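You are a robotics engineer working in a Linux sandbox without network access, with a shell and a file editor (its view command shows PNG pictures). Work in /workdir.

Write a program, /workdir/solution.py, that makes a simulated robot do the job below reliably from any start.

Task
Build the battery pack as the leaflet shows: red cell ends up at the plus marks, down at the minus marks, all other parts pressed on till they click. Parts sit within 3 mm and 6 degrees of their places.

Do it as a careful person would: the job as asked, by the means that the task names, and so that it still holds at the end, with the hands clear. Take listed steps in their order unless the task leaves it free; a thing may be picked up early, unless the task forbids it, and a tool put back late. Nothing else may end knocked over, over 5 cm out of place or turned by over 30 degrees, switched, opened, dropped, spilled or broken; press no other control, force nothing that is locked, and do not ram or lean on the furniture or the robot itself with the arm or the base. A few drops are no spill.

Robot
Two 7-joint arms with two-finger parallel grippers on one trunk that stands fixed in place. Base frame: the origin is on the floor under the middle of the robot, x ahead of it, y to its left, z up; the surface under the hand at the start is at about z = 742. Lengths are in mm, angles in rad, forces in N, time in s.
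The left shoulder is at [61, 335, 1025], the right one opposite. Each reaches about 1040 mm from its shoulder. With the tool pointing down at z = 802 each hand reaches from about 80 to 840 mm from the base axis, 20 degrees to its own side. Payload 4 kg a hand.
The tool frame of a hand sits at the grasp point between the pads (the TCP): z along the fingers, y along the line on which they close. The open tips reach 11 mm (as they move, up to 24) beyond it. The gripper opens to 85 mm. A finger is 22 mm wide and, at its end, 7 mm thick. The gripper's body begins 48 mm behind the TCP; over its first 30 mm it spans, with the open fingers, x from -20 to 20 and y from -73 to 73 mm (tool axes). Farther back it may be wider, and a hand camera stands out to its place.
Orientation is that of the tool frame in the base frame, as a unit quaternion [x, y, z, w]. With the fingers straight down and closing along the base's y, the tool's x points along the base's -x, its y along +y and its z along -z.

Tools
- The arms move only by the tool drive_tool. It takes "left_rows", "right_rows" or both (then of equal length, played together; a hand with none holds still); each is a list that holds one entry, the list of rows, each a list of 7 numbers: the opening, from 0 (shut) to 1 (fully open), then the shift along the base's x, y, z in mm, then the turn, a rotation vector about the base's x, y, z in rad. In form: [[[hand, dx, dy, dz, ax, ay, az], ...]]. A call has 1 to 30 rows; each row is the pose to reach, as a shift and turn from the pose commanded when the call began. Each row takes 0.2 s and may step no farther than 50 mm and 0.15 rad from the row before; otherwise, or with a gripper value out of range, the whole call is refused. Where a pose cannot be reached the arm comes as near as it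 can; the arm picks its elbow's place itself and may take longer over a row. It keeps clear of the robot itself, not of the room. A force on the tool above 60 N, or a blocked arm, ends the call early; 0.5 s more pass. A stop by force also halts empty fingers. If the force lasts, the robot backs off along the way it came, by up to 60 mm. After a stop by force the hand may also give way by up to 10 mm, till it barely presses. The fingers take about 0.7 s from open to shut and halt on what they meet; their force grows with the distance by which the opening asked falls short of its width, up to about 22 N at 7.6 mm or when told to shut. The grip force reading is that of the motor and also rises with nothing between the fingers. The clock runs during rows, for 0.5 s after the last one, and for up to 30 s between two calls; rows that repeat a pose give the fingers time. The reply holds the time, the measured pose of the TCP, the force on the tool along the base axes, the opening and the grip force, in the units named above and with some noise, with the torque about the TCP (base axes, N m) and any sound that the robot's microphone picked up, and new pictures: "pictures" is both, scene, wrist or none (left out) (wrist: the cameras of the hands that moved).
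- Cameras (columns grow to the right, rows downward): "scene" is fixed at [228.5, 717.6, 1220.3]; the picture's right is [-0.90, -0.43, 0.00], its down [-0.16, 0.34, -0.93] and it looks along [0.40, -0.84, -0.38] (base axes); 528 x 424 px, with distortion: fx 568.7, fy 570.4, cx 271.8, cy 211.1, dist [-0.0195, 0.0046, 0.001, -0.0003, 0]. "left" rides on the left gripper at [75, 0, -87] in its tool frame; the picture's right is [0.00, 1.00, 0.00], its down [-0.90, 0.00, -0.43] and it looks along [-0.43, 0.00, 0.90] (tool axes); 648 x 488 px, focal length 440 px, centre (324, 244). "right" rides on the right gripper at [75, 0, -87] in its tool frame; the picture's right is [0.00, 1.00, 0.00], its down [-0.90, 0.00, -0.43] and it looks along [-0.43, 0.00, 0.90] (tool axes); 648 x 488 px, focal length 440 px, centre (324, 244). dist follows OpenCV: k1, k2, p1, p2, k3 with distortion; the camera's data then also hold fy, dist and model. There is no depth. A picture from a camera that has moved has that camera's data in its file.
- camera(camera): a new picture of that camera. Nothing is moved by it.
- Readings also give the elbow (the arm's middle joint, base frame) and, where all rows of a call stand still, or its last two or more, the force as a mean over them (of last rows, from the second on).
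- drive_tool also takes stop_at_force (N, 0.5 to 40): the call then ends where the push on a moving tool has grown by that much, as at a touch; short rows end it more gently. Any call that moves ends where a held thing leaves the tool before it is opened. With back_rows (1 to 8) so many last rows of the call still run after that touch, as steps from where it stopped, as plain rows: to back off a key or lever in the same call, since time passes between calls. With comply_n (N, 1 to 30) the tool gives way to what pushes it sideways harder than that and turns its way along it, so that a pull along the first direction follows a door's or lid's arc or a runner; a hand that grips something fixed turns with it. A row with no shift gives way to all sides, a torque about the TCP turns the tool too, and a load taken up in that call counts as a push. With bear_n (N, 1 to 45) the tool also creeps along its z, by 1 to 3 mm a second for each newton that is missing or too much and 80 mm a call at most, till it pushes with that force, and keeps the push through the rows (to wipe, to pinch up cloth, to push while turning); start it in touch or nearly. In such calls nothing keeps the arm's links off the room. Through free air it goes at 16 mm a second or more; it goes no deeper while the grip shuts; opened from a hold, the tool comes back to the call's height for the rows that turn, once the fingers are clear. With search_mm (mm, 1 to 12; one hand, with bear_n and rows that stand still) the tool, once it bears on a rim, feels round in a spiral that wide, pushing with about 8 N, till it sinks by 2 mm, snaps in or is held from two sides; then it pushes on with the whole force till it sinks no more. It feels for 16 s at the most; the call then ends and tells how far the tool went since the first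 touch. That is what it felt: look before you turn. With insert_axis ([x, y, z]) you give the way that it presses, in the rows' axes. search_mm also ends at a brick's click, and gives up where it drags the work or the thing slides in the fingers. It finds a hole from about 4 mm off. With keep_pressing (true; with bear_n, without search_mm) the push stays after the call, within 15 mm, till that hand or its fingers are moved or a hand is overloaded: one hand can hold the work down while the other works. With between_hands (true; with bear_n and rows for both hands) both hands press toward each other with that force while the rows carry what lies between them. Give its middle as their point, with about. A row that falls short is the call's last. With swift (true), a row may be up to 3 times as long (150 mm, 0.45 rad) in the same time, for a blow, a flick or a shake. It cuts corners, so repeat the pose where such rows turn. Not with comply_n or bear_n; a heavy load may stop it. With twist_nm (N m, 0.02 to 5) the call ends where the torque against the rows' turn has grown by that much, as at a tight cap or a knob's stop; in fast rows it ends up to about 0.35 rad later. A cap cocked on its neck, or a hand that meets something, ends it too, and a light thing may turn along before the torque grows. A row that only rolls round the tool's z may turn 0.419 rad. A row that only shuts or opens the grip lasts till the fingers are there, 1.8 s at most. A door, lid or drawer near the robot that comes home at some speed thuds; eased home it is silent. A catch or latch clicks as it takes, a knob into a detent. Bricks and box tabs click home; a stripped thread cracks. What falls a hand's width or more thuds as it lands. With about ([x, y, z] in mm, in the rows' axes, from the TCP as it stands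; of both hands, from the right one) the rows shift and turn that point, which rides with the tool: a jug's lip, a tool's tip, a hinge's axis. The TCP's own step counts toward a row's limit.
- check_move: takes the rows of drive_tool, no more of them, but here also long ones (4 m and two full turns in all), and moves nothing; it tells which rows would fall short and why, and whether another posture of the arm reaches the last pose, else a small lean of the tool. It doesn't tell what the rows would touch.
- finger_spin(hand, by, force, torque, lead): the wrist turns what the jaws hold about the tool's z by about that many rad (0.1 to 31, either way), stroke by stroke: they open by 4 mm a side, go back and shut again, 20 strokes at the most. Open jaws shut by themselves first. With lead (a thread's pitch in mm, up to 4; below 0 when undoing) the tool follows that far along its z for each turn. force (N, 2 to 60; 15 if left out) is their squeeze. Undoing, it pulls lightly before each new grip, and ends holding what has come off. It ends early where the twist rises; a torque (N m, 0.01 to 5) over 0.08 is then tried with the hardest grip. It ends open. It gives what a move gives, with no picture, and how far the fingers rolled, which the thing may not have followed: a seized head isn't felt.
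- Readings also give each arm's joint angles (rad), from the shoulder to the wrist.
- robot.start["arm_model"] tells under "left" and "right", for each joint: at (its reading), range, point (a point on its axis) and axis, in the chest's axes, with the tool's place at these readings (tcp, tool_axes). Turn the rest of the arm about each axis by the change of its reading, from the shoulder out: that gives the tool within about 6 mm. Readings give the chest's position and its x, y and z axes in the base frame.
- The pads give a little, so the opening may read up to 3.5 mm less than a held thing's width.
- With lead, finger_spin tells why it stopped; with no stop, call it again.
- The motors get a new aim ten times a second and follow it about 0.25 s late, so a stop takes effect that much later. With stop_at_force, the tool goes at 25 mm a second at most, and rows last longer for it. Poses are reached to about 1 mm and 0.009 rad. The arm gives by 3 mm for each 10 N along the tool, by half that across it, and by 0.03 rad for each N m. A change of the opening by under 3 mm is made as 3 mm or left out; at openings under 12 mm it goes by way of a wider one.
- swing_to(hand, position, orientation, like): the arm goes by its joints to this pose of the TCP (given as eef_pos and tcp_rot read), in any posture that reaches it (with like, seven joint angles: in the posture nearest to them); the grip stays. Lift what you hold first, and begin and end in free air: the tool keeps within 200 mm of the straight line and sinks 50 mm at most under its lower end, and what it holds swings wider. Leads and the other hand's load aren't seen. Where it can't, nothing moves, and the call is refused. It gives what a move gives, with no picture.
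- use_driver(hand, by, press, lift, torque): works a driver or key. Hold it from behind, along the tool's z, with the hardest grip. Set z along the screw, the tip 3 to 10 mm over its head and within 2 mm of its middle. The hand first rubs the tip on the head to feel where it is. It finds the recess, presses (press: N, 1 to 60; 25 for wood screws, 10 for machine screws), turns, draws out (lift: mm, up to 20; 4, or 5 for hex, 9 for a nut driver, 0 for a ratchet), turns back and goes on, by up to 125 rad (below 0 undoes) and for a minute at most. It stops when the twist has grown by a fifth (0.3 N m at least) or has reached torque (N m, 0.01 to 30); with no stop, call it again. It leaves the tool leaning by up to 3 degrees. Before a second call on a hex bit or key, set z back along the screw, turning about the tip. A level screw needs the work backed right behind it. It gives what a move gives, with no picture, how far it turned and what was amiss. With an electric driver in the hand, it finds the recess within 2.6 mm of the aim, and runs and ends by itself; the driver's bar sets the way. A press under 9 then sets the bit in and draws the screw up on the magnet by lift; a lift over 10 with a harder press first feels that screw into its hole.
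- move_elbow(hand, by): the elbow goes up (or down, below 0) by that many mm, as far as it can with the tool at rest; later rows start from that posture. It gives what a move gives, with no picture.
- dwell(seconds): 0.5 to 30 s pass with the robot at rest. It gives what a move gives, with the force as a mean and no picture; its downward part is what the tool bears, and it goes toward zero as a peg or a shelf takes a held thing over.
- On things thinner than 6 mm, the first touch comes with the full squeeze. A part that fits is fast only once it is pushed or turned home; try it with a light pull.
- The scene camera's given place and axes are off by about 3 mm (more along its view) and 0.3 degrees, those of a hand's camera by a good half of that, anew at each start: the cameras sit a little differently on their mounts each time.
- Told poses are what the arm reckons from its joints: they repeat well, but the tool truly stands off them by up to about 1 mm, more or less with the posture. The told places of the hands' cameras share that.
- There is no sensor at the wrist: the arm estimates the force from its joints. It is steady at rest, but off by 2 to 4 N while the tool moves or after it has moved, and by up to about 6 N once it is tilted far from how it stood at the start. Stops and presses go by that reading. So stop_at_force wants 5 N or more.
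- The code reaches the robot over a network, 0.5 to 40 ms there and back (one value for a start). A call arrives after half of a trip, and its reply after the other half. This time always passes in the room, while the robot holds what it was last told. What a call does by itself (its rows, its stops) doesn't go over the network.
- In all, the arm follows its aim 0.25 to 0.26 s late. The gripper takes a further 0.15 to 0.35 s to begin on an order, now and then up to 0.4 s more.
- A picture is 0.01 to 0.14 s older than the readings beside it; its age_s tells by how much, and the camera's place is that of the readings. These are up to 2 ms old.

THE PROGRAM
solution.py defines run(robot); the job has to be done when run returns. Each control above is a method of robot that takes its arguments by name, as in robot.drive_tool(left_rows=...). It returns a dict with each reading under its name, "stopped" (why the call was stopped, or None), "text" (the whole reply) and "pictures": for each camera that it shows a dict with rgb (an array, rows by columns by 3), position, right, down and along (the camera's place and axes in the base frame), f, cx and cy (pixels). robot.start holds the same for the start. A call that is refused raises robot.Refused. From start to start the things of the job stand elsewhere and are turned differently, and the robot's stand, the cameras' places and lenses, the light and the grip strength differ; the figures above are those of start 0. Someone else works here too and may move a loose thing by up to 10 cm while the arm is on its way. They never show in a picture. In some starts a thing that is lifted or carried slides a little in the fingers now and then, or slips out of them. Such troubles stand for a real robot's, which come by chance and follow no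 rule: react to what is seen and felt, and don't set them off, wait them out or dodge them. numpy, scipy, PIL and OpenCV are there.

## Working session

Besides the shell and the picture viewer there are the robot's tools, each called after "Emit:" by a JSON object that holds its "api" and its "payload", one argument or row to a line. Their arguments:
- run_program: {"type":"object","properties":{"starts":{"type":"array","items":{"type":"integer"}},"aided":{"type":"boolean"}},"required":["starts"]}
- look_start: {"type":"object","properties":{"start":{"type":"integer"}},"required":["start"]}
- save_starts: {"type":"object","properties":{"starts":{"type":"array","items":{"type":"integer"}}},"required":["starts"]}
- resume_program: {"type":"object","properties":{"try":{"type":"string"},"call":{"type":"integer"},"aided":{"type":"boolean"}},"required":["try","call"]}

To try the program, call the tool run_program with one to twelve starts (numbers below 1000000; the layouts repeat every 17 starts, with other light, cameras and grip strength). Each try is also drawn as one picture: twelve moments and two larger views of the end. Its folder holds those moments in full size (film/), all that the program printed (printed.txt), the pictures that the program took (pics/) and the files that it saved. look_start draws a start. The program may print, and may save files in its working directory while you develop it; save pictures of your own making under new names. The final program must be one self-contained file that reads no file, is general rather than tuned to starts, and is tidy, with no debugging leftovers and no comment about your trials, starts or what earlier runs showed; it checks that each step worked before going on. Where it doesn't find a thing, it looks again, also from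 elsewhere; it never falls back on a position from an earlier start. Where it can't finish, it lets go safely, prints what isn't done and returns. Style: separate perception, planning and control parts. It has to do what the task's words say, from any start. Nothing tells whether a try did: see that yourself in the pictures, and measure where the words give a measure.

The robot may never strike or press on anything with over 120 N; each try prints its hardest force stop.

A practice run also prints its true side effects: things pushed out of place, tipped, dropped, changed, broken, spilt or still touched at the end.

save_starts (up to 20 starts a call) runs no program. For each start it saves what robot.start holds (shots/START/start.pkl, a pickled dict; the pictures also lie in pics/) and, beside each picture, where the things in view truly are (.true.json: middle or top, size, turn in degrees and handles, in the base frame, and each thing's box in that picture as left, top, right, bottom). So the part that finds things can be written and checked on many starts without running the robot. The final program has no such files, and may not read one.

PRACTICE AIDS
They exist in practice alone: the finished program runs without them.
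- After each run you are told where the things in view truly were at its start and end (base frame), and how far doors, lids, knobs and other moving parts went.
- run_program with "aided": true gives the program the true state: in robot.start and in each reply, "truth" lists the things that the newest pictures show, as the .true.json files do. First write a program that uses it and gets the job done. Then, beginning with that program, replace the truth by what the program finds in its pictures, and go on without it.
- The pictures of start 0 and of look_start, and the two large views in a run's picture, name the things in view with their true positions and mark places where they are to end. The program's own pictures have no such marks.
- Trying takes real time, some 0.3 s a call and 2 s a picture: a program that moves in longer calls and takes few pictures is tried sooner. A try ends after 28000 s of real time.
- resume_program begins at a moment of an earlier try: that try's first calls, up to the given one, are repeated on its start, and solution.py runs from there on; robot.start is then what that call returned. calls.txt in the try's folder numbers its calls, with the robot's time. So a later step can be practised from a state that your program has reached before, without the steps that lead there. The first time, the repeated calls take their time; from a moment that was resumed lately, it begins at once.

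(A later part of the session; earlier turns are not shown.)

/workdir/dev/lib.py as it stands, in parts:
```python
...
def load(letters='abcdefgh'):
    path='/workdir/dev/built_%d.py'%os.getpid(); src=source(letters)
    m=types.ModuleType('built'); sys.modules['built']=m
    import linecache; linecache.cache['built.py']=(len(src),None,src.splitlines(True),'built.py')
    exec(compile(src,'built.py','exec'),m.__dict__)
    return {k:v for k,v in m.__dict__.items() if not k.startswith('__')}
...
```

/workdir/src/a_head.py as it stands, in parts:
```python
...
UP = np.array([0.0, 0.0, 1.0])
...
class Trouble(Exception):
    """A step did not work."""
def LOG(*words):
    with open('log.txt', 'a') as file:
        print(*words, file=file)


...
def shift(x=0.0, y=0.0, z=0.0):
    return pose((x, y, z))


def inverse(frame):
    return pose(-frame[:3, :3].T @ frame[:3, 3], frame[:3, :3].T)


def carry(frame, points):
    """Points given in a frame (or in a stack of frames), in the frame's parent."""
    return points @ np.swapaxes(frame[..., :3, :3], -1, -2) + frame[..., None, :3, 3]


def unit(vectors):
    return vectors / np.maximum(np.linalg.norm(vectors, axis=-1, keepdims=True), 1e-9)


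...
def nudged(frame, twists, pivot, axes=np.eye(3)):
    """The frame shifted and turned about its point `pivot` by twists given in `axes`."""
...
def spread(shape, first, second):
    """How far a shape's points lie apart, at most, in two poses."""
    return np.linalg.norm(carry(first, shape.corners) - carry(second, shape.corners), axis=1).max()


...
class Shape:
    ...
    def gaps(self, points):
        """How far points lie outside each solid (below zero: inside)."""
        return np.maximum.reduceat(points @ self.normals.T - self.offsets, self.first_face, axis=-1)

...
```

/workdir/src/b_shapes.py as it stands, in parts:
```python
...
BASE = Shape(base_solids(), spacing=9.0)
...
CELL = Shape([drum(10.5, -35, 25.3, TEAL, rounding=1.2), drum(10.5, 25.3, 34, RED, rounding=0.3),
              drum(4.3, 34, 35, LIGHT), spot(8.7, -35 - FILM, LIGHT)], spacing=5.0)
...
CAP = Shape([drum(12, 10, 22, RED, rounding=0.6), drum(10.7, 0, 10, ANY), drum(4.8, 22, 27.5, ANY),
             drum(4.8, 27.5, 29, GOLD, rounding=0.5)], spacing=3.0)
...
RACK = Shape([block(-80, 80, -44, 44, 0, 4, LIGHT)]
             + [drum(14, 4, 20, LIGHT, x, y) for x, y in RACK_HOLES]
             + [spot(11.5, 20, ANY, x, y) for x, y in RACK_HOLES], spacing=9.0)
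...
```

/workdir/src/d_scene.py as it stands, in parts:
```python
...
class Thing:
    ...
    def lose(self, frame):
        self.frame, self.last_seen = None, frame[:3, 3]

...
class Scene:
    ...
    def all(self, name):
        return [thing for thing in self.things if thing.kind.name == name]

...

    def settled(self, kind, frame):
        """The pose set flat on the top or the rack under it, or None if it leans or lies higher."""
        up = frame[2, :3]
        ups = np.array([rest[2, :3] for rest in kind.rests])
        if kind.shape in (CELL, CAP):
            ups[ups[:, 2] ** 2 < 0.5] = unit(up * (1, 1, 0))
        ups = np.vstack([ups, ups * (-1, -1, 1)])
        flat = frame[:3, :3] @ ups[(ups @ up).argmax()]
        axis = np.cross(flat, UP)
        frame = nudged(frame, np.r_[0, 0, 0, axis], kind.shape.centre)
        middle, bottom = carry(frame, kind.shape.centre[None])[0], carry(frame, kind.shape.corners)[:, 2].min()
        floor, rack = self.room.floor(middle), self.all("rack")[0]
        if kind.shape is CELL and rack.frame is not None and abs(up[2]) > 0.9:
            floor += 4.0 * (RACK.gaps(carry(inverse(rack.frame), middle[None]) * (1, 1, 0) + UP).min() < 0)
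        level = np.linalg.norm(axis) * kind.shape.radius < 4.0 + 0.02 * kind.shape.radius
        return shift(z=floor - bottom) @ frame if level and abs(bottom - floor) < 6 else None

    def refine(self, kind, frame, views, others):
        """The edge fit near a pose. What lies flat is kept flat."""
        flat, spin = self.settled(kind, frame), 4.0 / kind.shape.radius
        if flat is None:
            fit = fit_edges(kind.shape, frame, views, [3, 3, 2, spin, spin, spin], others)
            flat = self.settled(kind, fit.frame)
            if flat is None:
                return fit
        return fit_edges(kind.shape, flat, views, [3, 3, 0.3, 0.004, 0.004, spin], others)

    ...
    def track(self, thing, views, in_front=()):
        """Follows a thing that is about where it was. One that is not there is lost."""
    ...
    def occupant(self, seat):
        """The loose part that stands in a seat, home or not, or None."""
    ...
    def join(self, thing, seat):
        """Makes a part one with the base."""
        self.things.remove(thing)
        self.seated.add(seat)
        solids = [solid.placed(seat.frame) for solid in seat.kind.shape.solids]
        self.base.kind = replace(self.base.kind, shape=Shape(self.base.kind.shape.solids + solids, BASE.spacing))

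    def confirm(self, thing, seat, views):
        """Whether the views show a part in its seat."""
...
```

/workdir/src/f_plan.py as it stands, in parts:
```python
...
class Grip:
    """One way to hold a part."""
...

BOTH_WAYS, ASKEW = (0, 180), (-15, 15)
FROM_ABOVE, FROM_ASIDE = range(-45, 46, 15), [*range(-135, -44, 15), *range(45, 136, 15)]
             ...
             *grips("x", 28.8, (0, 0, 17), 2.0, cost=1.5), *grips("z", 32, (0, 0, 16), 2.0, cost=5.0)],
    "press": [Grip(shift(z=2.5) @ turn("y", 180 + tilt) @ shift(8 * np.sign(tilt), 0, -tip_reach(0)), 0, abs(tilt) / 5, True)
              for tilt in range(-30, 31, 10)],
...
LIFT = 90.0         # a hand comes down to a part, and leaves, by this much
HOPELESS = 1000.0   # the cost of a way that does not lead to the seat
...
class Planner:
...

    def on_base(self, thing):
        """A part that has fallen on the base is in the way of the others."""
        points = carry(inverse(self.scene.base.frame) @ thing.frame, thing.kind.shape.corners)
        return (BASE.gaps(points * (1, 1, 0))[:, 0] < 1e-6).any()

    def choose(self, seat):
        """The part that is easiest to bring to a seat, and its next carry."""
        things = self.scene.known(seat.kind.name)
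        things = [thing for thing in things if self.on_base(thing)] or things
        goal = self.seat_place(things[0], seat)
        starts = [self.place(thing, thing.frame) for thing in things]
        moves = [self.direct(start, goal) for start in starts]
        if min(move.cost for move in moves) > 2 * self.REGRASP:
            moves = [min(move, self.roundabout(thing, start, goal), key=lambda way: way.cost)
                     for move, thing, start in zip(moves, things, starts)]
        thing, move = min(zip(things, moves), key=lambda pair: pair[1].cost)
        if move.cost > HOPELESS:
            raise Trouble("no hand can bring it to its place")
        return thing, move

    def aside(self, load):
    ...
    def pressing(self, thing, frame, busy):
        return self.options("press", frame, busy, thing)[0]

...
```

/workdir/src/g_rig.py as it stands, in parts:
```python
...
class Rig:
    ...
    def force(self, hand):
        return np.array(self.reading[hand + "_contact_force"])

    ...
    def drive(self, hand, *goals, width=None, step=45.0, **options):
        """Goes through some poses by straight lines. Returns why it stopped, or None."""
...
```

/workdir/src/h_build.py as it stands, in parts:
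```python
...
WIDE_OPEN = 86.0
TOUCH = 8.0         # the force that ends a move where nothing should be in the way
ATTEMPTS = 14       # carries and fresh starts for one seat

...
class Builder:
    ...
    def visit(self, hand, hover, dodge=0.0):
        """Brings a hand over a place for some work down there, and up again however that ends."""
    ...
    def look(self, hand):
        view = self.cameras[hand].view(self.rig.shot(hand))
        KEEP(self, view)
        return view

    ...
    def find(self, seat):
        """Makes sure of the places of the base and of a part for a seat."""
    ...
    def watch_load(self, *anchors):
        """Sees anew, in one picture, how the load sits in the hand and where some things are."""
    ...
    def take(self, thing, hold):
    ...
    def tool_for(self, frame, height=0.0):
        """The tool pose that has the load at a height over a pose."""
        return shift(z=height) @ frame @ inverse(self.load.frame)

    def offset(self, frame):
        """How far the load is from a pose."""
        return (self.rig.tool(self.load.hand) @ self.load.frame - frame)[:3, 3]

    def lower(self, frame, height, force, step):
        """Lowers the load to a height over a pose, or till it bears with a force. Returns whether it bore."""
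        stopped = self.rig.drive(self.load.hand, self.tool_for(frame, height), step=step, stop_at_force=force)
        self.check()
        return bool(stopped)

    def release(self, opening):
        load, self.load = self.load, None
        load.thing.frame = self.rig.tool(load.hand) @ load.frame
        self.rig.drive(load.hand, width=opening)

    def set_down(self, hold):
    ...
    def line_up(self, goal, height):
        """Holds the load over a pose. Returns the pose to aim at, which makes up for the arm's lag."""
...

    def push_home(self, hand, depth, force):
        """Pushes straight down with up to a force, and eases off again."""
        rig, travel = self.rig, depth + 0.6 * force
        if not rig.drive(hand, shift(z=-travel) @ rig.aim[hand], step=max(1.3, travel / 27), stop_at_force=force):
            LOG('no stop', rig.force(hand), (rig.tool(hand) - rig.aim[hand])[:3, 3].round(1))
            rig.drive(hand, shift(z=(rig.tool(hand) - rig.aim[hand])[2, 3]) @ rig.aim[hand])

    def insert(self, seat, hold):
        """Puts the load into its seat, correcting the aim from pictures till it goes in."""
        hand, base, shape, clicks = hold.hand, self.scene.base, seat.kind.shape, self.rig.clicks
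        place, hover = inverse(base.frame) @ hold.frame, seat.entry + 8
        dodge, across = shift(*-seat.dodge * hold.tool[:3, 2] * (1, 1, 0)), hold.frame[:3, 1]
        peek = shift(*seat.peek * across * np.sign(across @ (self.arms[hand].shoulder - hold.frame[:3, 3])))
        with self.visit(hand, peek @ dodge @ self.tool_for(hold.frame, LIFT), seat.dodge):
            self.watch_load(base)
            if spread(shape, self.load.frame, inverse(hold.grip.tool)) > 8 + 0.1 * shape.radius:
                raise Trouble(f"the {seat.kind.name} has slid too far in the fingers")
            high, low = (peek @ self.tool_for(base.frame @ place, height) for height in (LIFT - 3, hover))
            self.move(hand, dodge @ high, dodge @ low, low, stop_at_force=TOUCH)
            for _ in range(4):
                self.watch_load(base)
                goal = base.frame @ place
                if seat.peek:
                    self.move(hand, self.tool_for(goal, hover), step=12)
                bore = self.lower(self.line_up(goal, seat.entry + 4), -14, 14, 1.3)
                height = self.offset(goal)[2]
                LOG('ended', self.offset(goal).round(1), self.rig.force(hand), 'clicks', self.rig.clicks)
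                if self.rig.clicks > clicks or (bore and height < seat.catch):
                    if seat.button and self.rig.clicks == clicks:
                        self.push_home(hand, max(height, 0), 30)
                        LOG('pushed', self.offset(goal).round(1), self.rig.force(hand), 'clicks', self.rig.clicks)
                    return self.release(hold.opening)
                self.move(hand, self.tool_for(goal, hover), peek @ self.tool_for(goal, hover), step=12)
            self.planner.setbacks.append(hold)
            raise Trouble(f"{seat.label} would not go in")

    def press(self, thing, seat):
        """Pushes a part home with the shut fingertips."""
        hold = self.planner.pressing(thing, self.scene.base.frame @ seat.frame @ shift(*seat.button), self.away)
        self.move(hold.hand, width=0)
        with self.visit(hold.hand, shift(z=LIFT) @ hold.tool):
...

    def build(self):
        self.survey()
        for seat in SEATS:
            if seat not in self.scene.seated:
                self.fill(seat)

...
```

```bash
cd /workdir && python - <<'E'
def sub(p,old,new):
    s=open(p).read(); assert s.count(old)==1,(p,old,s.count(old)); open(p,'w').write(s.replace(old,new))
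def between(p,a,b,new):
    s=open(p).read(); i=s.index(a); j=s.index(b,i); open(p,'w').write(s[:i]+new+s[j:])
H='src/h_build.py'
between(H,'    def push_home(','    def build(self)','''    def push_home(self, hand, depth, force):
        """Pushes down with up to a force, and eases off again. As the arm gives outward, the push leans inward."""
        rig, start, travel = self.rig, self.rig.aim[hand], depth + 0.6 * force
        way = 0.2 * unit((self.arms[hand].shoulder - start[:3, 3]) * (1, 1, 0)) - UP
        if not rig.drive(hand, shift(*travel * way) @ start, step=max(1.3, travel / 27), stop_at_force=force):
            LOG('no stop', rig.force(hand), (rig.tool(hand) - rig.aim[hand])[:3, 3].round(1))
            rig.drive(hand, shift(*(start - rig.tool(hand))[2, 3] * way) @ start)

    def try_in(self, seat, goal):
        """Lowers the load into its seat and, once it has caught there, pushes it on. Returns whether it is down."""
        clicks = self.rig.clicks
        bore = self.lower(self.line_up(goal, seat.entry + 4), -14, 14, 1.3)
        caught = bore and self.offset(goal)[2] < seat.catch
        LOG('ended', self.offset(goal).round(1), self.rig.force(self.load.hand), 'clicks', self.rig.clicks)
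        if caught and seat.button and self.rig.clicks == clicks:
            self.push_home(self.load.hand, max(self.offset(goal)[2], 0), 30)
            caught = self.offset(goal)[2] < DOWN
            LOG('pushed', self.offset(goal).round(1), self.rig.force(self.load.hand), 'clicks', self.rig.clicks)
        return caught or self.rig.clicks > clicks

    def insert(self, seat, hold):
        """Puts the load into its seat. It is aimed from pictures, and felt for along the line they show worst."""
        hand, base, shape = hold.hand, self.scene.base, seat.kind.shape
        place, hover = inverse(base.frame) @ hold.frame, seat.entry + 8
        dodge, across = shift(*-seat.dodge * hold.tool[:3, 2] * (1, 1, 0)), hold.frame[:3, 1]
        peek = shift(*seat.peek * across * np.sign(across @ (self.arms[hand].shoulder - hold.frame[:3, 3])))
        with self.visit(hand, peek @ dodge @ self.tool_for(hold.frame, LIFT), seat.dodge):
            self.watch_load(base)
            if spread(shape, self.load.frame, inverse(hold.grip.tool)) > 8 + 0.1 * shape.radius:
                raise Trouble(f"the {seat.kind.name} has slid too far in the fingers")
            high, low = (peek @ self.tool_for(base.frame @ place, height) for height in (LIFT - 3, hover))
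            self.move(hand, dodge @ high, dodge @ low, low, stop_at_force=TOUCH)
            for aside in (0, 2, -2, 4, -4):
                self.watch_load(base)
                goal = shift(*aside * np.cross(hold.tool[:3, 1], UP)) @ base.frame @ place
                if seat.peek:
                    self.move(hand, self.tool_for(goal, hover), step=12)
                if self.try_in(seat, goal):
                    return self.release(hold.opening)
                self.move(hand, self.tool_for(goal, hover), peek @ self.tool_for(goal, hover), step=12)
            self.planner.setbacks.append(hold)
            raise Trouble(f"{seat.label} would not go in")

    def press(self, thing, seat):
        """Presses on a part with the shut fingertips, harder than any catch needs. Returns whether it is down."""
        base, clicks = self.scene.base, self.rig.clicks
        hold = self.planner.pressing(thing, base.frame @ seat.frame @ shift(*seat.button), self.away)
        hand, place = hold.hand, inverse(base.frame) @ hold.tool
        self.move(hand, width=0)
        with self.visit(hand, shift(z=LIFT) @ hold.tool):
            if not self.scene.track(base, [self.look(hand)]):
                raise Trouble("the base is not where it was")
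            tool = base.frame @ place
            self.move(hand, shift(z=LIFT - 25) @ tool, shift(z=seat.entry + 5) @ tool, stop_at_force=TOUCH)
            self.rig.drive(hand, shift(z=-12) @ tool, step=1.3, stop_at_force=TOUCH)
            self.push_home(hand, seat.catch, 36)
            height = (self.rig.tool(hand) - tool)[2, 3] + PRESS_GAP
            LOG('pressed', (self.rig.tool(hand) - tool)[:3, 3].round(1) + (0, 0, 2.5), self.rig.force(hand), 'clicks', self.rig.clicks)
        self.move(hand, width=WIDE_OPEN)
        return self.rig.clicks > clicks or abs(height) < DOWN

    # ---- the steps of the leaflet ------------------------------------------------

    def attempt(self, seat):
        """One go at a seat. Returns the part once it is home, and None after a carry that ends on the table."""
        scene, clicks = self.scene, self.rig.clicks
        if self.load:
            self.set_down(self.planner.aside(self.load))
        self.find(seat)
        thing = scene.occupant(seat)
        if thing and (not seat.button or self.press(thing, seat)):
            return thing
        thing, move = self.planner.choose(seat)
        LOG('PLAN', seat.label, thing.middle.round(), move.take.hand, 'seats' if move.seats else 'table', round(move.cost, 1))
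        if move.cost > HOPELESS:
            thing.lose(thing.frame)
            raise Trouble("no hand can bring it to its place")
        self.take(thing, move.take)
        if not move.seats:
            return self.set_down(move.leave)
        self.insert(seat, move.leave)
        down = not seat.button or self.rig.clicks > clicks or self.press(thing, seat)
        seen = scene.confirm(thing, seat, [self.look(*self.away)])
        if (down and seen) or (seat.button and self.rig.clicks > clicks):
            return thing
        thing.lose(thing.frame)
        raise Trouble("it does not go home")

    def fill(self, seat):
        """Works at one seat till its part is home, and starts afresh after whatever goes wrong."""
        self.planner.setbacks.clear()
        trouble = None
        for _ in range(ATTEMPTS):
            try:
                if thing := self.attempt(seat):
                    return self.scene.join(thing, seat)
            except Trouble as cause:
                LOG('TROUBLE', cause)
                trouble = cause
        raise Trouble(f"{seat.label} could not be fitted: {trouble}")

''')
sub(H,'ATTEMPTS = 14 ','DOWN = 4.5          # a part that is felt to stand higher than this over its place is not home\nATTEMPTS = 14 ')
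F='src/f_plan.py'
sub(F,'''        thing, move = min(zip(things, moves), key=lambda pair: pair[1].cost)
        if move.cost > HOPELESS:
            raise Trouble("no hand can bring it to its place")
        return thing, move
''','''        return min(zip(things, moves), key=lambda pair: pair[1].cost)
''')
sub(F,'BOTH_WAYS, ASKEW = ','PRESS_GAP = 2.5     # a press is planned to this far over its point\nBOTH_WAYS, ASKEW = ')
sub(F,'Grip(shift(z=2.5) @','Grip(shift(z=PRESS_GAP) @')
between(F,'    def on_base(self, thing):','    def choose(self','')
sub(F,'''        things = [thing for thing in things if self.on_base(thing)] or things
''','''        things = [thing for thing in things if self.scene.over_base(carry(thing.frame, thing.kind.shape.corners))] or things
''')
sub(F,'"""The part that is easiest to bring to a seat, and its next carry."""','"""The part that is easiest to bring to a seat, or one that is in the way on the base, and its next carry."""')
D='src/d_scene.py'
between(D,'    def settled(self','    def refine(self','''    def over_base(self, points):
        """Whether any of some points lies over the base's plate."""
        return self.base.frame is not None and (
            BASE.gaps(carry(inverse(self.base.frame), points) * (1, 1, 0) + 2 * UP)[:, 0] < -1.5).any()

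    def settled(self, kind, frame):
        """The pose set flat on the top or the rack under it, or None if it leans or lies higher."""
        up = frame[2, :3]
        ups = np.array([rest[2, :3] for rest in kind.rests])
        if kind.shape in (CELL, CAP):
            ups[ups[:, 2] ** 2 < 0.5] = unit(up * (1, 1, 0))
        ups = np.vstack([ups, ups * (-1, -1, 1)])
        flat = frame[:3, :3] @ ups[(ups @ up).argmax()]
        axis = np.cross(flat, UP)
        frame = nudged(frame, np.r_[0, 0, 0, axis], kind.shape.centre)
        middle, corners = carry(frame, kind.shape.centre[None])[0], carry(frame, kind.shape.corners)
        floor, bottom, rack = self.room.floor(middle), corners[:, 2].min(), self.all("rack")[0]
        if kind.shape is CELL and rack.frame is not None and abs(up[2]) > 0.9:
            floor += 4.0 * (RACK.gaps(carry(inverse(rack.frame), middle[None]) * (1, 1, 0) + UP).min() < 0)
        level = np.linalg.norm(axis) * kind.shape.radius < 4.0 + 0.02 * kind.shape.radius
        clear = kind.name == "base" or not self.over_base(corners[corners[:, 2] < bottom + 3])
        return shift(z=floor - bottom) @ frame if level and clear and abs(bottom - floor) < 6 else None

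''')
E
dev/make.sh; cat dev/dall.sh; time bash dev/dall.sh 2>&1 | tail -20 | cut -c1-200
```

```text
1849 solution.py
cd /workdir; export OMP_NUM_THREADS=1 OPENBLAS_NUM_THREADS=1
(python dev/d1.py -v 0 1 2 3 4 5 6 7 8 > /tmp/a.txt & python dev/d1.py -v 9 10 11 12 13 14 15 16 > /tmp/b.txt; wait); cat /tmp/a.txt /tmp/b.txt > /tmp/all.txt; grep -E '^==|^   ' /tmp/all.txt | grep -v 'leaflet err \[ *[2-5]\.'
== 2 [ 558. -530.] [1078.  178.] lost [] 6.3
    stand [773.0, -327.0, 750.0] err [ 2.73 -3.04 -0.07] tilt 0/0
== 3 [ 458. -430.] [978. 278.] lost [] 11.3
== 4 [ 510. -478.] [1030.  230.] lost [] 38.0
== 5 [ 458. -430.] [978. 278.] lost [] 5.7
    fuse [572.0, -247.0, 748.0] err [ 0.49  0.21 -1.41] tilt 88/75
    stand YAW 180
== 6 [ 458. -430.] [978. 278.] lost [] 5.7
== 7 [ 458. -530.] [978. 178.] lost [] 5.6
== 8 [ 458. -530.] [978. 178.] lost [] 15.8
== 9 [ 458. -430.] [978. 278.] lost [] 9.1
    stand YAW -180
== 10 [ 458. -430.] [978. 278.] lost [] 5.8
== 11 [ 558. -482.] [1078.  226.] lost [] 5.6
== 12 [ 458. -430.] [978. 278.] lost [] 7.5
== 13 [ 558. -430.] [1078.  278.] lost [] 5.3
== 14 [ 510. -478.] [1030.  226.] lost [] 17.0
== 15 [ 458. -530.] [978. 178.] lost [] 6.7
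    stand [673.0, -327.0, 750.0] err [ 2.27 -2.91 -0.05] tilt 0/0
== 16 [ 558. -430.] [1078.  278.] lost [] 7.3
real	1m50.513s
user	2m56.283s
sys	0m1.015s
```

```bash
cd /workdir && grep -nE '^==|^dig' /tmp/all.txt | cut -c1-120; cp -r src dev/src_v2
```

```text
18:== 0 [ 458. -430.] [978. 278.] lost [] 7.0
20:dig cell 25 [592. 168. 781.] 0.68
38:== 1 [ 458. -430.] [978. 278.] lost [] 11.4
58:== 2 [ 558. -530.] [1078.  178.] lost [] 6.3
60:dig cell 25 [607. 188. 781.] 0.68
78:== 3 [ 458. -430.] [978. 278.] lost [] 11.3
80:dig rack 1 [641. 145. 742.] 0.65
81:dig cell 25 [660. 119. 781.] 0.98
82:dig cell 25 [620. 121. 781.] 0.99
83:dig cell 25 [602. 170. 781.] 0.89
84:dig cell 25 [642. 168. 781.] 0.88
85:dig cell 25 [443.   8. 775.] 0.67
103:== 4 [ 510. -478.] [1030.  230.] lost [] 38.0
122:== 5 [ 458. -430.] [978. 278.] lost [] 5.7
142:== 6 [ 458. -430.] [978. 278.] lost [] 5.7
160:== 7 [ 458. -530.] [978. 178.] lost [] 5.6
162:dig cell 25 [582. 111. 781.] 0.67
163:dig cell 25 [542. 112. 781.] 0.64
181:== 8 [ 458. -530.] [978. 178.] lost [] 15.8
183:dig cell 25 [595. 186. 781.] 0.61
201:== 9 [ 458. -430.] [978. 278.] lost [] 9.1
221:== 10 [ 458. -430.] [978. 278.] lost [] 5.8
240:== 11 [ 558. -482.] [1078.  226.] lost [] 5.6
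259:== 12 [ 458. -430.] [978. 278.] lost [] 7.5
278:== 13 [ 558. -430.] [1078.  278.] lost [] 5.3
279:dig cell 25 [608. 184. 781.] 0.71
280:dig cell 25 [568. 182. 781.] 0.66
298:== 14 [ 510. -478.] [1030.  226.] lost [] 17.0
316:== 15 [ 458. -530.] [978. 178.] lost [] 6.7
336:== 16 [ 558. -430.] [1078.  278.] lost [] 7.3
```

Emit:
{"api": "run_program", "payload": {
  "starts": [0,4,7,9,10,11],
  "aided": true
}}

```text
start 0: the program ran to its end; ended at 549 s after 272 calls; force stops 0; side effects: none; picture: runs/030_start0/film.png
truly, at the start (base frame, mm): battery pack base middle [569.0, -111.0, 783.0], turned -89.0 degrees; teal battery cell middle [371.0, 68.0, 775.0], turned 99.0 degrees; teal battery cell middle [494.0, 126.0, 777.0], turned 106.0 degrees; teal battery cell middle [593.0, 167.0, 781.0], turned -90.0 degrees; teal battery cell middle [633.0, 167.0, 781.0], turned -90.0 degrees; teal battery cell middle [533.0, 215.0, 781.0], turned -90.0 degrees; teal battery cell middle [573.0, 215.0, 781.0], turned -90.0 degrees; teal battery cell middle [716.0, 278.0, 777.0], turned -76.0 degrees; upper cell holder middle [688.0, 10.0, 751.0], turned -89.0 degrees; blue cell link middle [718.0, -418.0, 753.0], turned 19.0 degrees; blue cell link middle [382.0, -297.0, 751.0], turned 46.0 degrees; blue cell link middle [490.0, -195.0, 753.0], turned 97.0 degrees; red terminal cap middle [688.0, -322.0, 756.0], turned 62.0 degrees; green protection module middle [408.0, -89.0, 750.0], turned 169.0 degrees; orange blade fuse middle [617.0, -342.0, 747.0], turned -160.0 degrees; cell rack middle [573.0, 191.0, 752.0], turned 0.0 degrees
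truly, at the end (base frame, mm): battery pack base middle [569.0, -111.0, 783.0], turned -89.0 degrees; teal battery cell middle [570.0, -137.0, 782.0], turned 61.0 degrees; teal battery cell middle [568.0, -32.0, 782.0], turned 150.0 degrees; teal battery cell middle [569.0, -58.0, 782.0], turned -109.0 degrees; teal battery cell middle [571.0, -188.0, 782.0], turned -32.0 degrees; teal battery cell middle [570.0, -110.0, 782.0], turned -136.0 degrees; teal battery cell middle [570.0, -162.0, 782.0], turned -145.0 degrees; teal battery cell middle [569.0, -84.0, 782.0], turned -102.0 degrees; upper cell holder middle [569.0, -110.0, 818.0], turned -89.0 degrees; blue cell link middle [570.0, -175.0, 829.0], turned 91.0 degrees; blue cell link middle [569.0, -71.0, 829.0], turned 91.0 degrees; blue cell link middle [569.0, -123.0, 829.0], turned 91.0 degrees; red terminal cap middle [568.0, -32.0, 832.0], turned 61.0 degrees; green protection module middle [572.0, -268.0, 763.0], turned -89.0 degrees; orange blade fuse middle [567.0, 40.0, 766.0], turned 91.0 degrees; white spacer bar middle [533.0, 336.0, 754.0], turned -93.0 degrees
The battery pack is built.

start 4: the program ran to its end; ended at 873 s after 335 calls; force stops 0; side effects: none; picture: runs/030_start4/film.png
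truly, at the start (base frame, mm): battery pack base middle [615.0, -113.0, 783.0], turned -92.0 degrees; teal battery cell middle [443.0, 7.0, 775.0], turned 104.0 degrees; teal battery cell middle [620.0, 121.0, 781.0], turned -93.0 degrees; teal battery cell middle [660.0, 119.0, 781.0], turned -93.0 degrees; teal battery cell middle [700.0, 117.0, 781.0], turned -93.0 degrees; teal battery cell middle [602.0, 170.0, 781.0], turned -93.0 degrees; teal battery cell middle [642.0, 168.0, 781.0], turned -93.0 degrees; teal battery cell middle [725.0, 254.0, 777.0], turned -48.0 degrees; upper cell holder middle [732.0, -59.0, 751.0], turned -96.0 degrees; blue cell link middle [430.0, -162.0, 751.0], turned 168.0 degrees; blue cell link middle [373.0, -231.0, 751.0], turned 130.0 degrees; blue cell link middle [642.0, -343.0, 753.0], turned 100.0 degrees; red terminal cap middle [542.0, -199.0, 756.0], turned -69.0 degrees; green protection module middle [562.0, -376.0, 752.0], turned -14.0 degrees; orange blade fuse middle [461.0, -289.0, 745.0], turned -77.0 degrees; white spacer bar middle [583.0, 286.0, 754.0], turned -93.0 degrees
truly, at the end (base frame, mm): battery pack base middle [615.0, -111.0, 783.0], turned -92.0 degrees; teal battery cell middle [706.0, -73.0, 752.0], turned -6.0 degrees; teal battery cell middle [614.0, -136.0, 782.0], turned -43.0 degrees; teal battery cell middle [613.0, -188.0, 782.0], turned -52.0 degrees; teal battery cell middle [616.0, -84.0, 782.0], turned -134.0 degrees; teal battery cell middle [616.0, -110.0, 782.0], turned -150.0 degrees; teal battery cell middle [617.0, -58.0, 782.0], turned -46.0 degrees; teal battery cell middle [618.0, -32.0, 782.0], turned -42.0 degrees; upper cell holder middle [734.0, -60.0, 751.0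], turned -96.0 degrees; blue cell link middle [430.0, -162.0, 751.0], turned 168.0 degrees; blue cell link middle [373.0, -231.0, 751.0], turned 130.0 degrees; blue cell link middle [642.0, -343.0, 753.0], turned 100.0 degrees; red terminal cap middle [542.0, -199.0, 756.0], turned -69.0 degrees; green protection module middle [562.0, -376.0, 752.0], turned -14.0 degrees; orange blade fuse middle [461.0, -289.0, 745.0], turned -77.0 degrees
Stopped: a cell with its red end down could not be fitted: no hand can bring it to its place. Not fitted: a cell with its red end down, the holder, a link, a link, a link, the cap, the module, the fuse.

start 7: the program ran to its end; ended at 668 s after 322 calls; force stops 0; side effects: none; picture: runs/030_start7/film.png
truly, at the start (base frame, mm): battery pack base middle [585.0, -189.0, 783.0], turned -91.0 degrees; teal battery cell middle [300.0, -46.0, 775.0], turned 147.0 degrees; teal battery cell middle [553.0, 67.0, 781.0], turned -90.0 degrees; teal battery cell middle [593.0, 67.0, 781.0], turned -90.0 degrees; teal battery cell middle [643.0, 25.0, 777.0], turned 4.0 degrees; teal battery cell middle [533.0, 115.0, 781.0], turned -90.0 degrees; teal battery cell middle [573.0, 115.0, 781.0], turned -90.0 degrees; teal battery cell middle [659.0, 177.0, 777.0], turned -107.0 degrees; upper cell holder middle [684.0, -138.0, 751.0], turned -91.0 degrees; blue cell link middle [690.0, -473.0, 753.0], turned 62.0 degrees; blue cell link middle [481.0, -484.0, 753.0], turned 90.0 degrees; blue cell link middle [557.0, -469.0, 753.0], turned 89.0 degrees; red terminal cap middle [625.0, -476.0, 756.0], turned 77.0 degrees; green protection module middle [490.0, -158.0, 752.0], turned 163.0 degrees;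 orange blade fuse middle [812.0, -471.0, 747.0], turned 45.0 degrees; bus tap base middle [548.0, 499.0, 782.0], turned -90.0 degrees
truly, at the end (base frame, mm): battery pack base middle [594.0, -204.0, 783.0], turned -94.0 degrees; teal battery cell middle [600.0, -126.0, 782.0], turned 53.0 degrees; teal battery cell middle [596.0, -178.0, 782.0], turned -114.0 degrees; teal battery cell middle [598.0, -151.0, 782.0], turned -106.0 degrees; teal battery cell middle [592.0, -229.0, 782.0], turned -9.0 degrees; teal battery cell middle [594.0, -203.0, 782.0], turned -153.0 degrees; teal battery cell middle [590.0, -255.0, 782.0], turned -124.0 degrees; teal battery cell middle [588.0, -281.0, 782.0], turned 121.0 degrees; upper cell holder middle [594.0, -203.0, 818.0], turned -94.0 degrees; blue cell link middle [597.0, -164.0, 829.0], turned 86.0 degrees; blue cell link middle [589.0, -268.0, 829.0], turned 86.0 degrees; blue cell link middle [593.0, -216.0, 829.0], turned 86.0 degrees; red terminal cap middle [600.0, -125.0, 832.0], turned 88.0 degrees; green protection module middle [583.0, -360.0, 763.0], turned -94.0 degrees; orange blade fuse middle [605.0, -54.0, 766.0], turned 86.0 degrees; white spacer bar middle [533.0, 328.0, 754.0], turned -89.0 degrees
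The battery pack is built.

start 9: the program ran to its end; ended at 616 s after 291 calls; force stops 0; side effects: none; picture: runs/030_start9/film.png
truly, at the start (base frame, mm): battery pack base middle [397.0, -73.0, 783.0], turned -19.0 degrees; teal battery cell middle [583.0, 61.0, 777.0], turned -97.0 degrees; teal battery cell middle [556.0, 187.0, 781.0], turned -89.0 degrees; teal battery cell middle [596.0, 187.0, 781.0], turned -89.0 degrees; teal battery cell middle [703.0, 184.0, 752.0], turned 95.0 degrees; teal battery cell middle [536.0, 234.0, 781.0], turned -89.0 degrees; teal battery cell middle [576.0, 235.0, 781.0], turned -89.0 degrees; teal battery cell middle [646.0, 234.0, 781.0], turned 146.0 degrees; upper cell holder middle [634.0, -11.0, 751.0], turned -93.0 degrees; blue cell link middle [750.0, -315.0, 753.0], turned 90.0 degrees; blue cell link middle [396.0, -237.0, 751.0], turned 169.0 degrees; blue cell link middle [467.0, -297.0, 753.0], turned -45.0 degrees; red terminal cap middle [580.0, -347.0, 756.0], turned 111.0 degrees; green protection module middle [833.0, -301.0, 752.0], turned -85.0 degrees; orange blade fuse middle [627.0, -192.0, 747.0], turned -40.0 degrees; cell rack middle [576.0, 211.0, 752.0], turned 1.0 degrees
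truly, at the end (base frame, mm): battery pack base middle [399.0, -74.0, 783.0], turned -19.0 degrees; teal battery cell middle [325.0, -48.0, 781.0], turned -95.0 degrees; teal battery cell middle [423.0, -82.0, 781.0], turned -108.0 degrees; teal battery cell middle [349.0, -57.0, 781.0], turned -167.0 degrees; teal battery cell middle [472.0, -99.0, 782.0], turned 127.0 degrees; teal battery cell middle [398.0, -73.0, 781.0], turned -133.0 degrees; teal battery cell middle [447.0, -90.0, 781.0], turned -128.0 degrees; teal battery cell middle [373.0, -65.0, 781.0], turned 91.0 degrees; upper cell holder middle [398.0, -73.0, 817.0], turned -19.0 degrees; blue cell link middle [459.0, -94.0, 828.0], turned 161.0 degrees; blue cell link middle [410.0, -77.0, 828.0], turned 161.0 degrees; blue cell link middle [361.0, -60.0, 828.0], turned -19.0 degrees; red terminal cap middle [324.0, -48.0, 830.0], turned 149.0 degrees; green protection module middle [547.0, -125.0, 763.0], turned -19.0 degrees; orange blade fuse middle [256.0, -24.0, 765.0], turned -20.0 degrees; white spacer bar middle [533.0, 336.0, 754.0], turned -93.0 degrees
The battery pack is built.

start 10: the program ran to its end; ended at 514 s after 264 calls; force stops 0; side effects: none; picture: runs/030_start10/film.png
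truly, at the start (base frame, mm): battery pack base middle [545.0, -90.0, 783.0], turned -96.0 degrees; teal battery cell middle [500.0, 147.0, 781.0], turned -89.0 degrees; teal battery cell middle [540.0, 147.0, 781.0], turned -89.0 degrees; teal battery cell middle [580.0, 148.0, 781.0], turned -89.0 degrees; teal battery cell middle [686.0, 163.0, 777.0], turned 154.0 degrees; teal battery cell middle [519.0, 195.0, 781.0], turned -89.0 degrees; teal battery cell middle [559.0, 195.0, 781.0], turned -89.0 degrees; teal battery cell middle [717.0, 247.0, 777.0], turned -22.0 degrees; upper cell holder middle [663.0, -14.0, 751.0], turned -83.0 degrees; blue cell link middle [610.0, -332.0, 753.0], turned 126.0 degrees; blue cell link middle [532.0, -345.0, 753.0], turned -81.0 degrees; blue cell link middle [381.0, -153.0, 751.0], turned -170.0 degrees; red terminal cap middle [421.0, -253.0, 754.0], turned 161.0 degrees; green protection module middle [430.0, 39.0, 750.0], turned -31.0 degrees; orange blade fuse middle [768.0, -308.0, 747.0], turned 75.0 degrees; fuse stand middle [673.0, -227.0, 750.0], turned 0.0 degrees
truly, at the end (base frame, mm): battery pack base middle [546.0, -90.0, 783.0], turned -96.0 degrees; teal battery cell middle [544.0, -115.0, 782.0], turned -125.0 degrees; teal battery cell middle [538.0, -167.0, 782.0], turned -155.0 degrees; teal battery cell middle [551.0, -36.0, 782.0], turned -61.0 degrees; teal battery cell middle [554.0, -11.0, 782.0], turned 179.0 degrees; teal battery cell middle [541.0, -140.0, 782.0], turned -120.0 degrees; teal battery cell middle [546.0, -88.0, 782.0], turned -148.0 degrees; teal battery cell middle [549.0, -63.0, 782.0], turned -56.0 degrees; upper cell holder middle [546.0, -89.0, 818.0], turned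 -96.0 degrees; blue cell link middle [539.0, -153.0, 829.0], turned 84.0 degrees; blue cell link middle [550.0, -50.0, 829.0], turned -96.0 degrees; blue cell link middle [544.0, -102.0, 829.0], turned -96.0 degrees; red terminal cap middle [554.0, -11.0, 832.0], turned 111.0 degrees; green protection module middle [530.0, -246.0, 763.0], turned -96.0 degrees; orange blade fuse middle [561.0, 61.0, 766.0], turned 84.0 degrees
The battery pack is built.

start 11: the program ran to its end; ended at 583 s after 292 calls; force stops 0; side effects: none; picture: runs/030_start11/film.png
truly, at the start (base frame, mm): battery pack base middle [519.0, -41.0, 783.0], turned -10.0 degrees; teal battery cell middle [453.0, 93.0, 775.0], turned 11.0 degrees; teal battery cell middle [653.0, 117.0, 781.0], turned -90.0 degrees; teal battery cell middle [693.0, 117.0, 781.0], turned -90.0 degrees; teal battery cell middle [817.0, 87.0, 777.0], turned -88.0 degrees; teal battery cell middle [633.0, 165.0, 781.0], turned -90.0 degrees; teal battery cell middle [673.0, 165.0, 781.0], turned -90.0 degrees; teal battery cell middle [751.0, 169.0, 781.0], turned -176.0 degrees; upper cell holder middle [763.0, -43.0, 751.0], turned -95.0 degrees; blue cell link middle [505.0, -200.0, 751.0], turned -89.0 degrees; blue cell link middle [611.0, -223.0, 753.0], turned 169.0 degrees; blue cell link middle [450.0, -385.0, 751.0], turned -156.0 degrees; red terminal cap middle [754.0, -366.0, 756.0], turned 153.0 degrees; green protection module middle [829.0, -438.0, 752.0], turned 106.0 degrees; orange blade fuse middle [698.0, -154.0, 747.0], turned -27.0 degrees; white spacer bar middle [633.0, 286.0, 754.0], turned -93.0 degrees
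truly, at the end (base frame, mm): battery pack base middle [521.0, -41.0, 783.0], turned -10.0 degrees; teal battery cell middle [444.0, -28.0, 781.0], turned 11.0 degrees; teal battery cell middle [494.0, -37.0, 781.0], turned -89.0 degrees; teal battery cell middle [571.0, -50.0, 781.0], turned -110.0 degrees; teal battery cell middle [597.0, -54.0, 782.0], turned -108.0 degrees; teal battery cell middle [520.0, -41.0, 781.0], turned -111.0 degrees; teal battery cell middle [469.0, -32.0, 781.0], turned -143.0 degrees; teal battery cell middle [546.0, -46.0, 781.0], turned 174.0 degrees; upper cell holder middle [520.0, -41.0, 817.0], turned -10.0 degrees; blue cell link middle [533.0, -43.0, 828.0], turned -10.0 degrees; blue cell link middle [482.0, -34.0, 828.0], turned 170.0 degrees; blue cell link middle [584.0, -52.0, 828.0], turned -10.0 degrees; red terminal cap middle [443.0, -28.0, 830.0], turned 178.0 degrees; green protection module middle [676.0, -67.0, 763.0], turned -10.0 degrees; orange blade fuse middle [373.0, -15.0, 764.0], turned -10.0 degrees
The battery pack is built.
```

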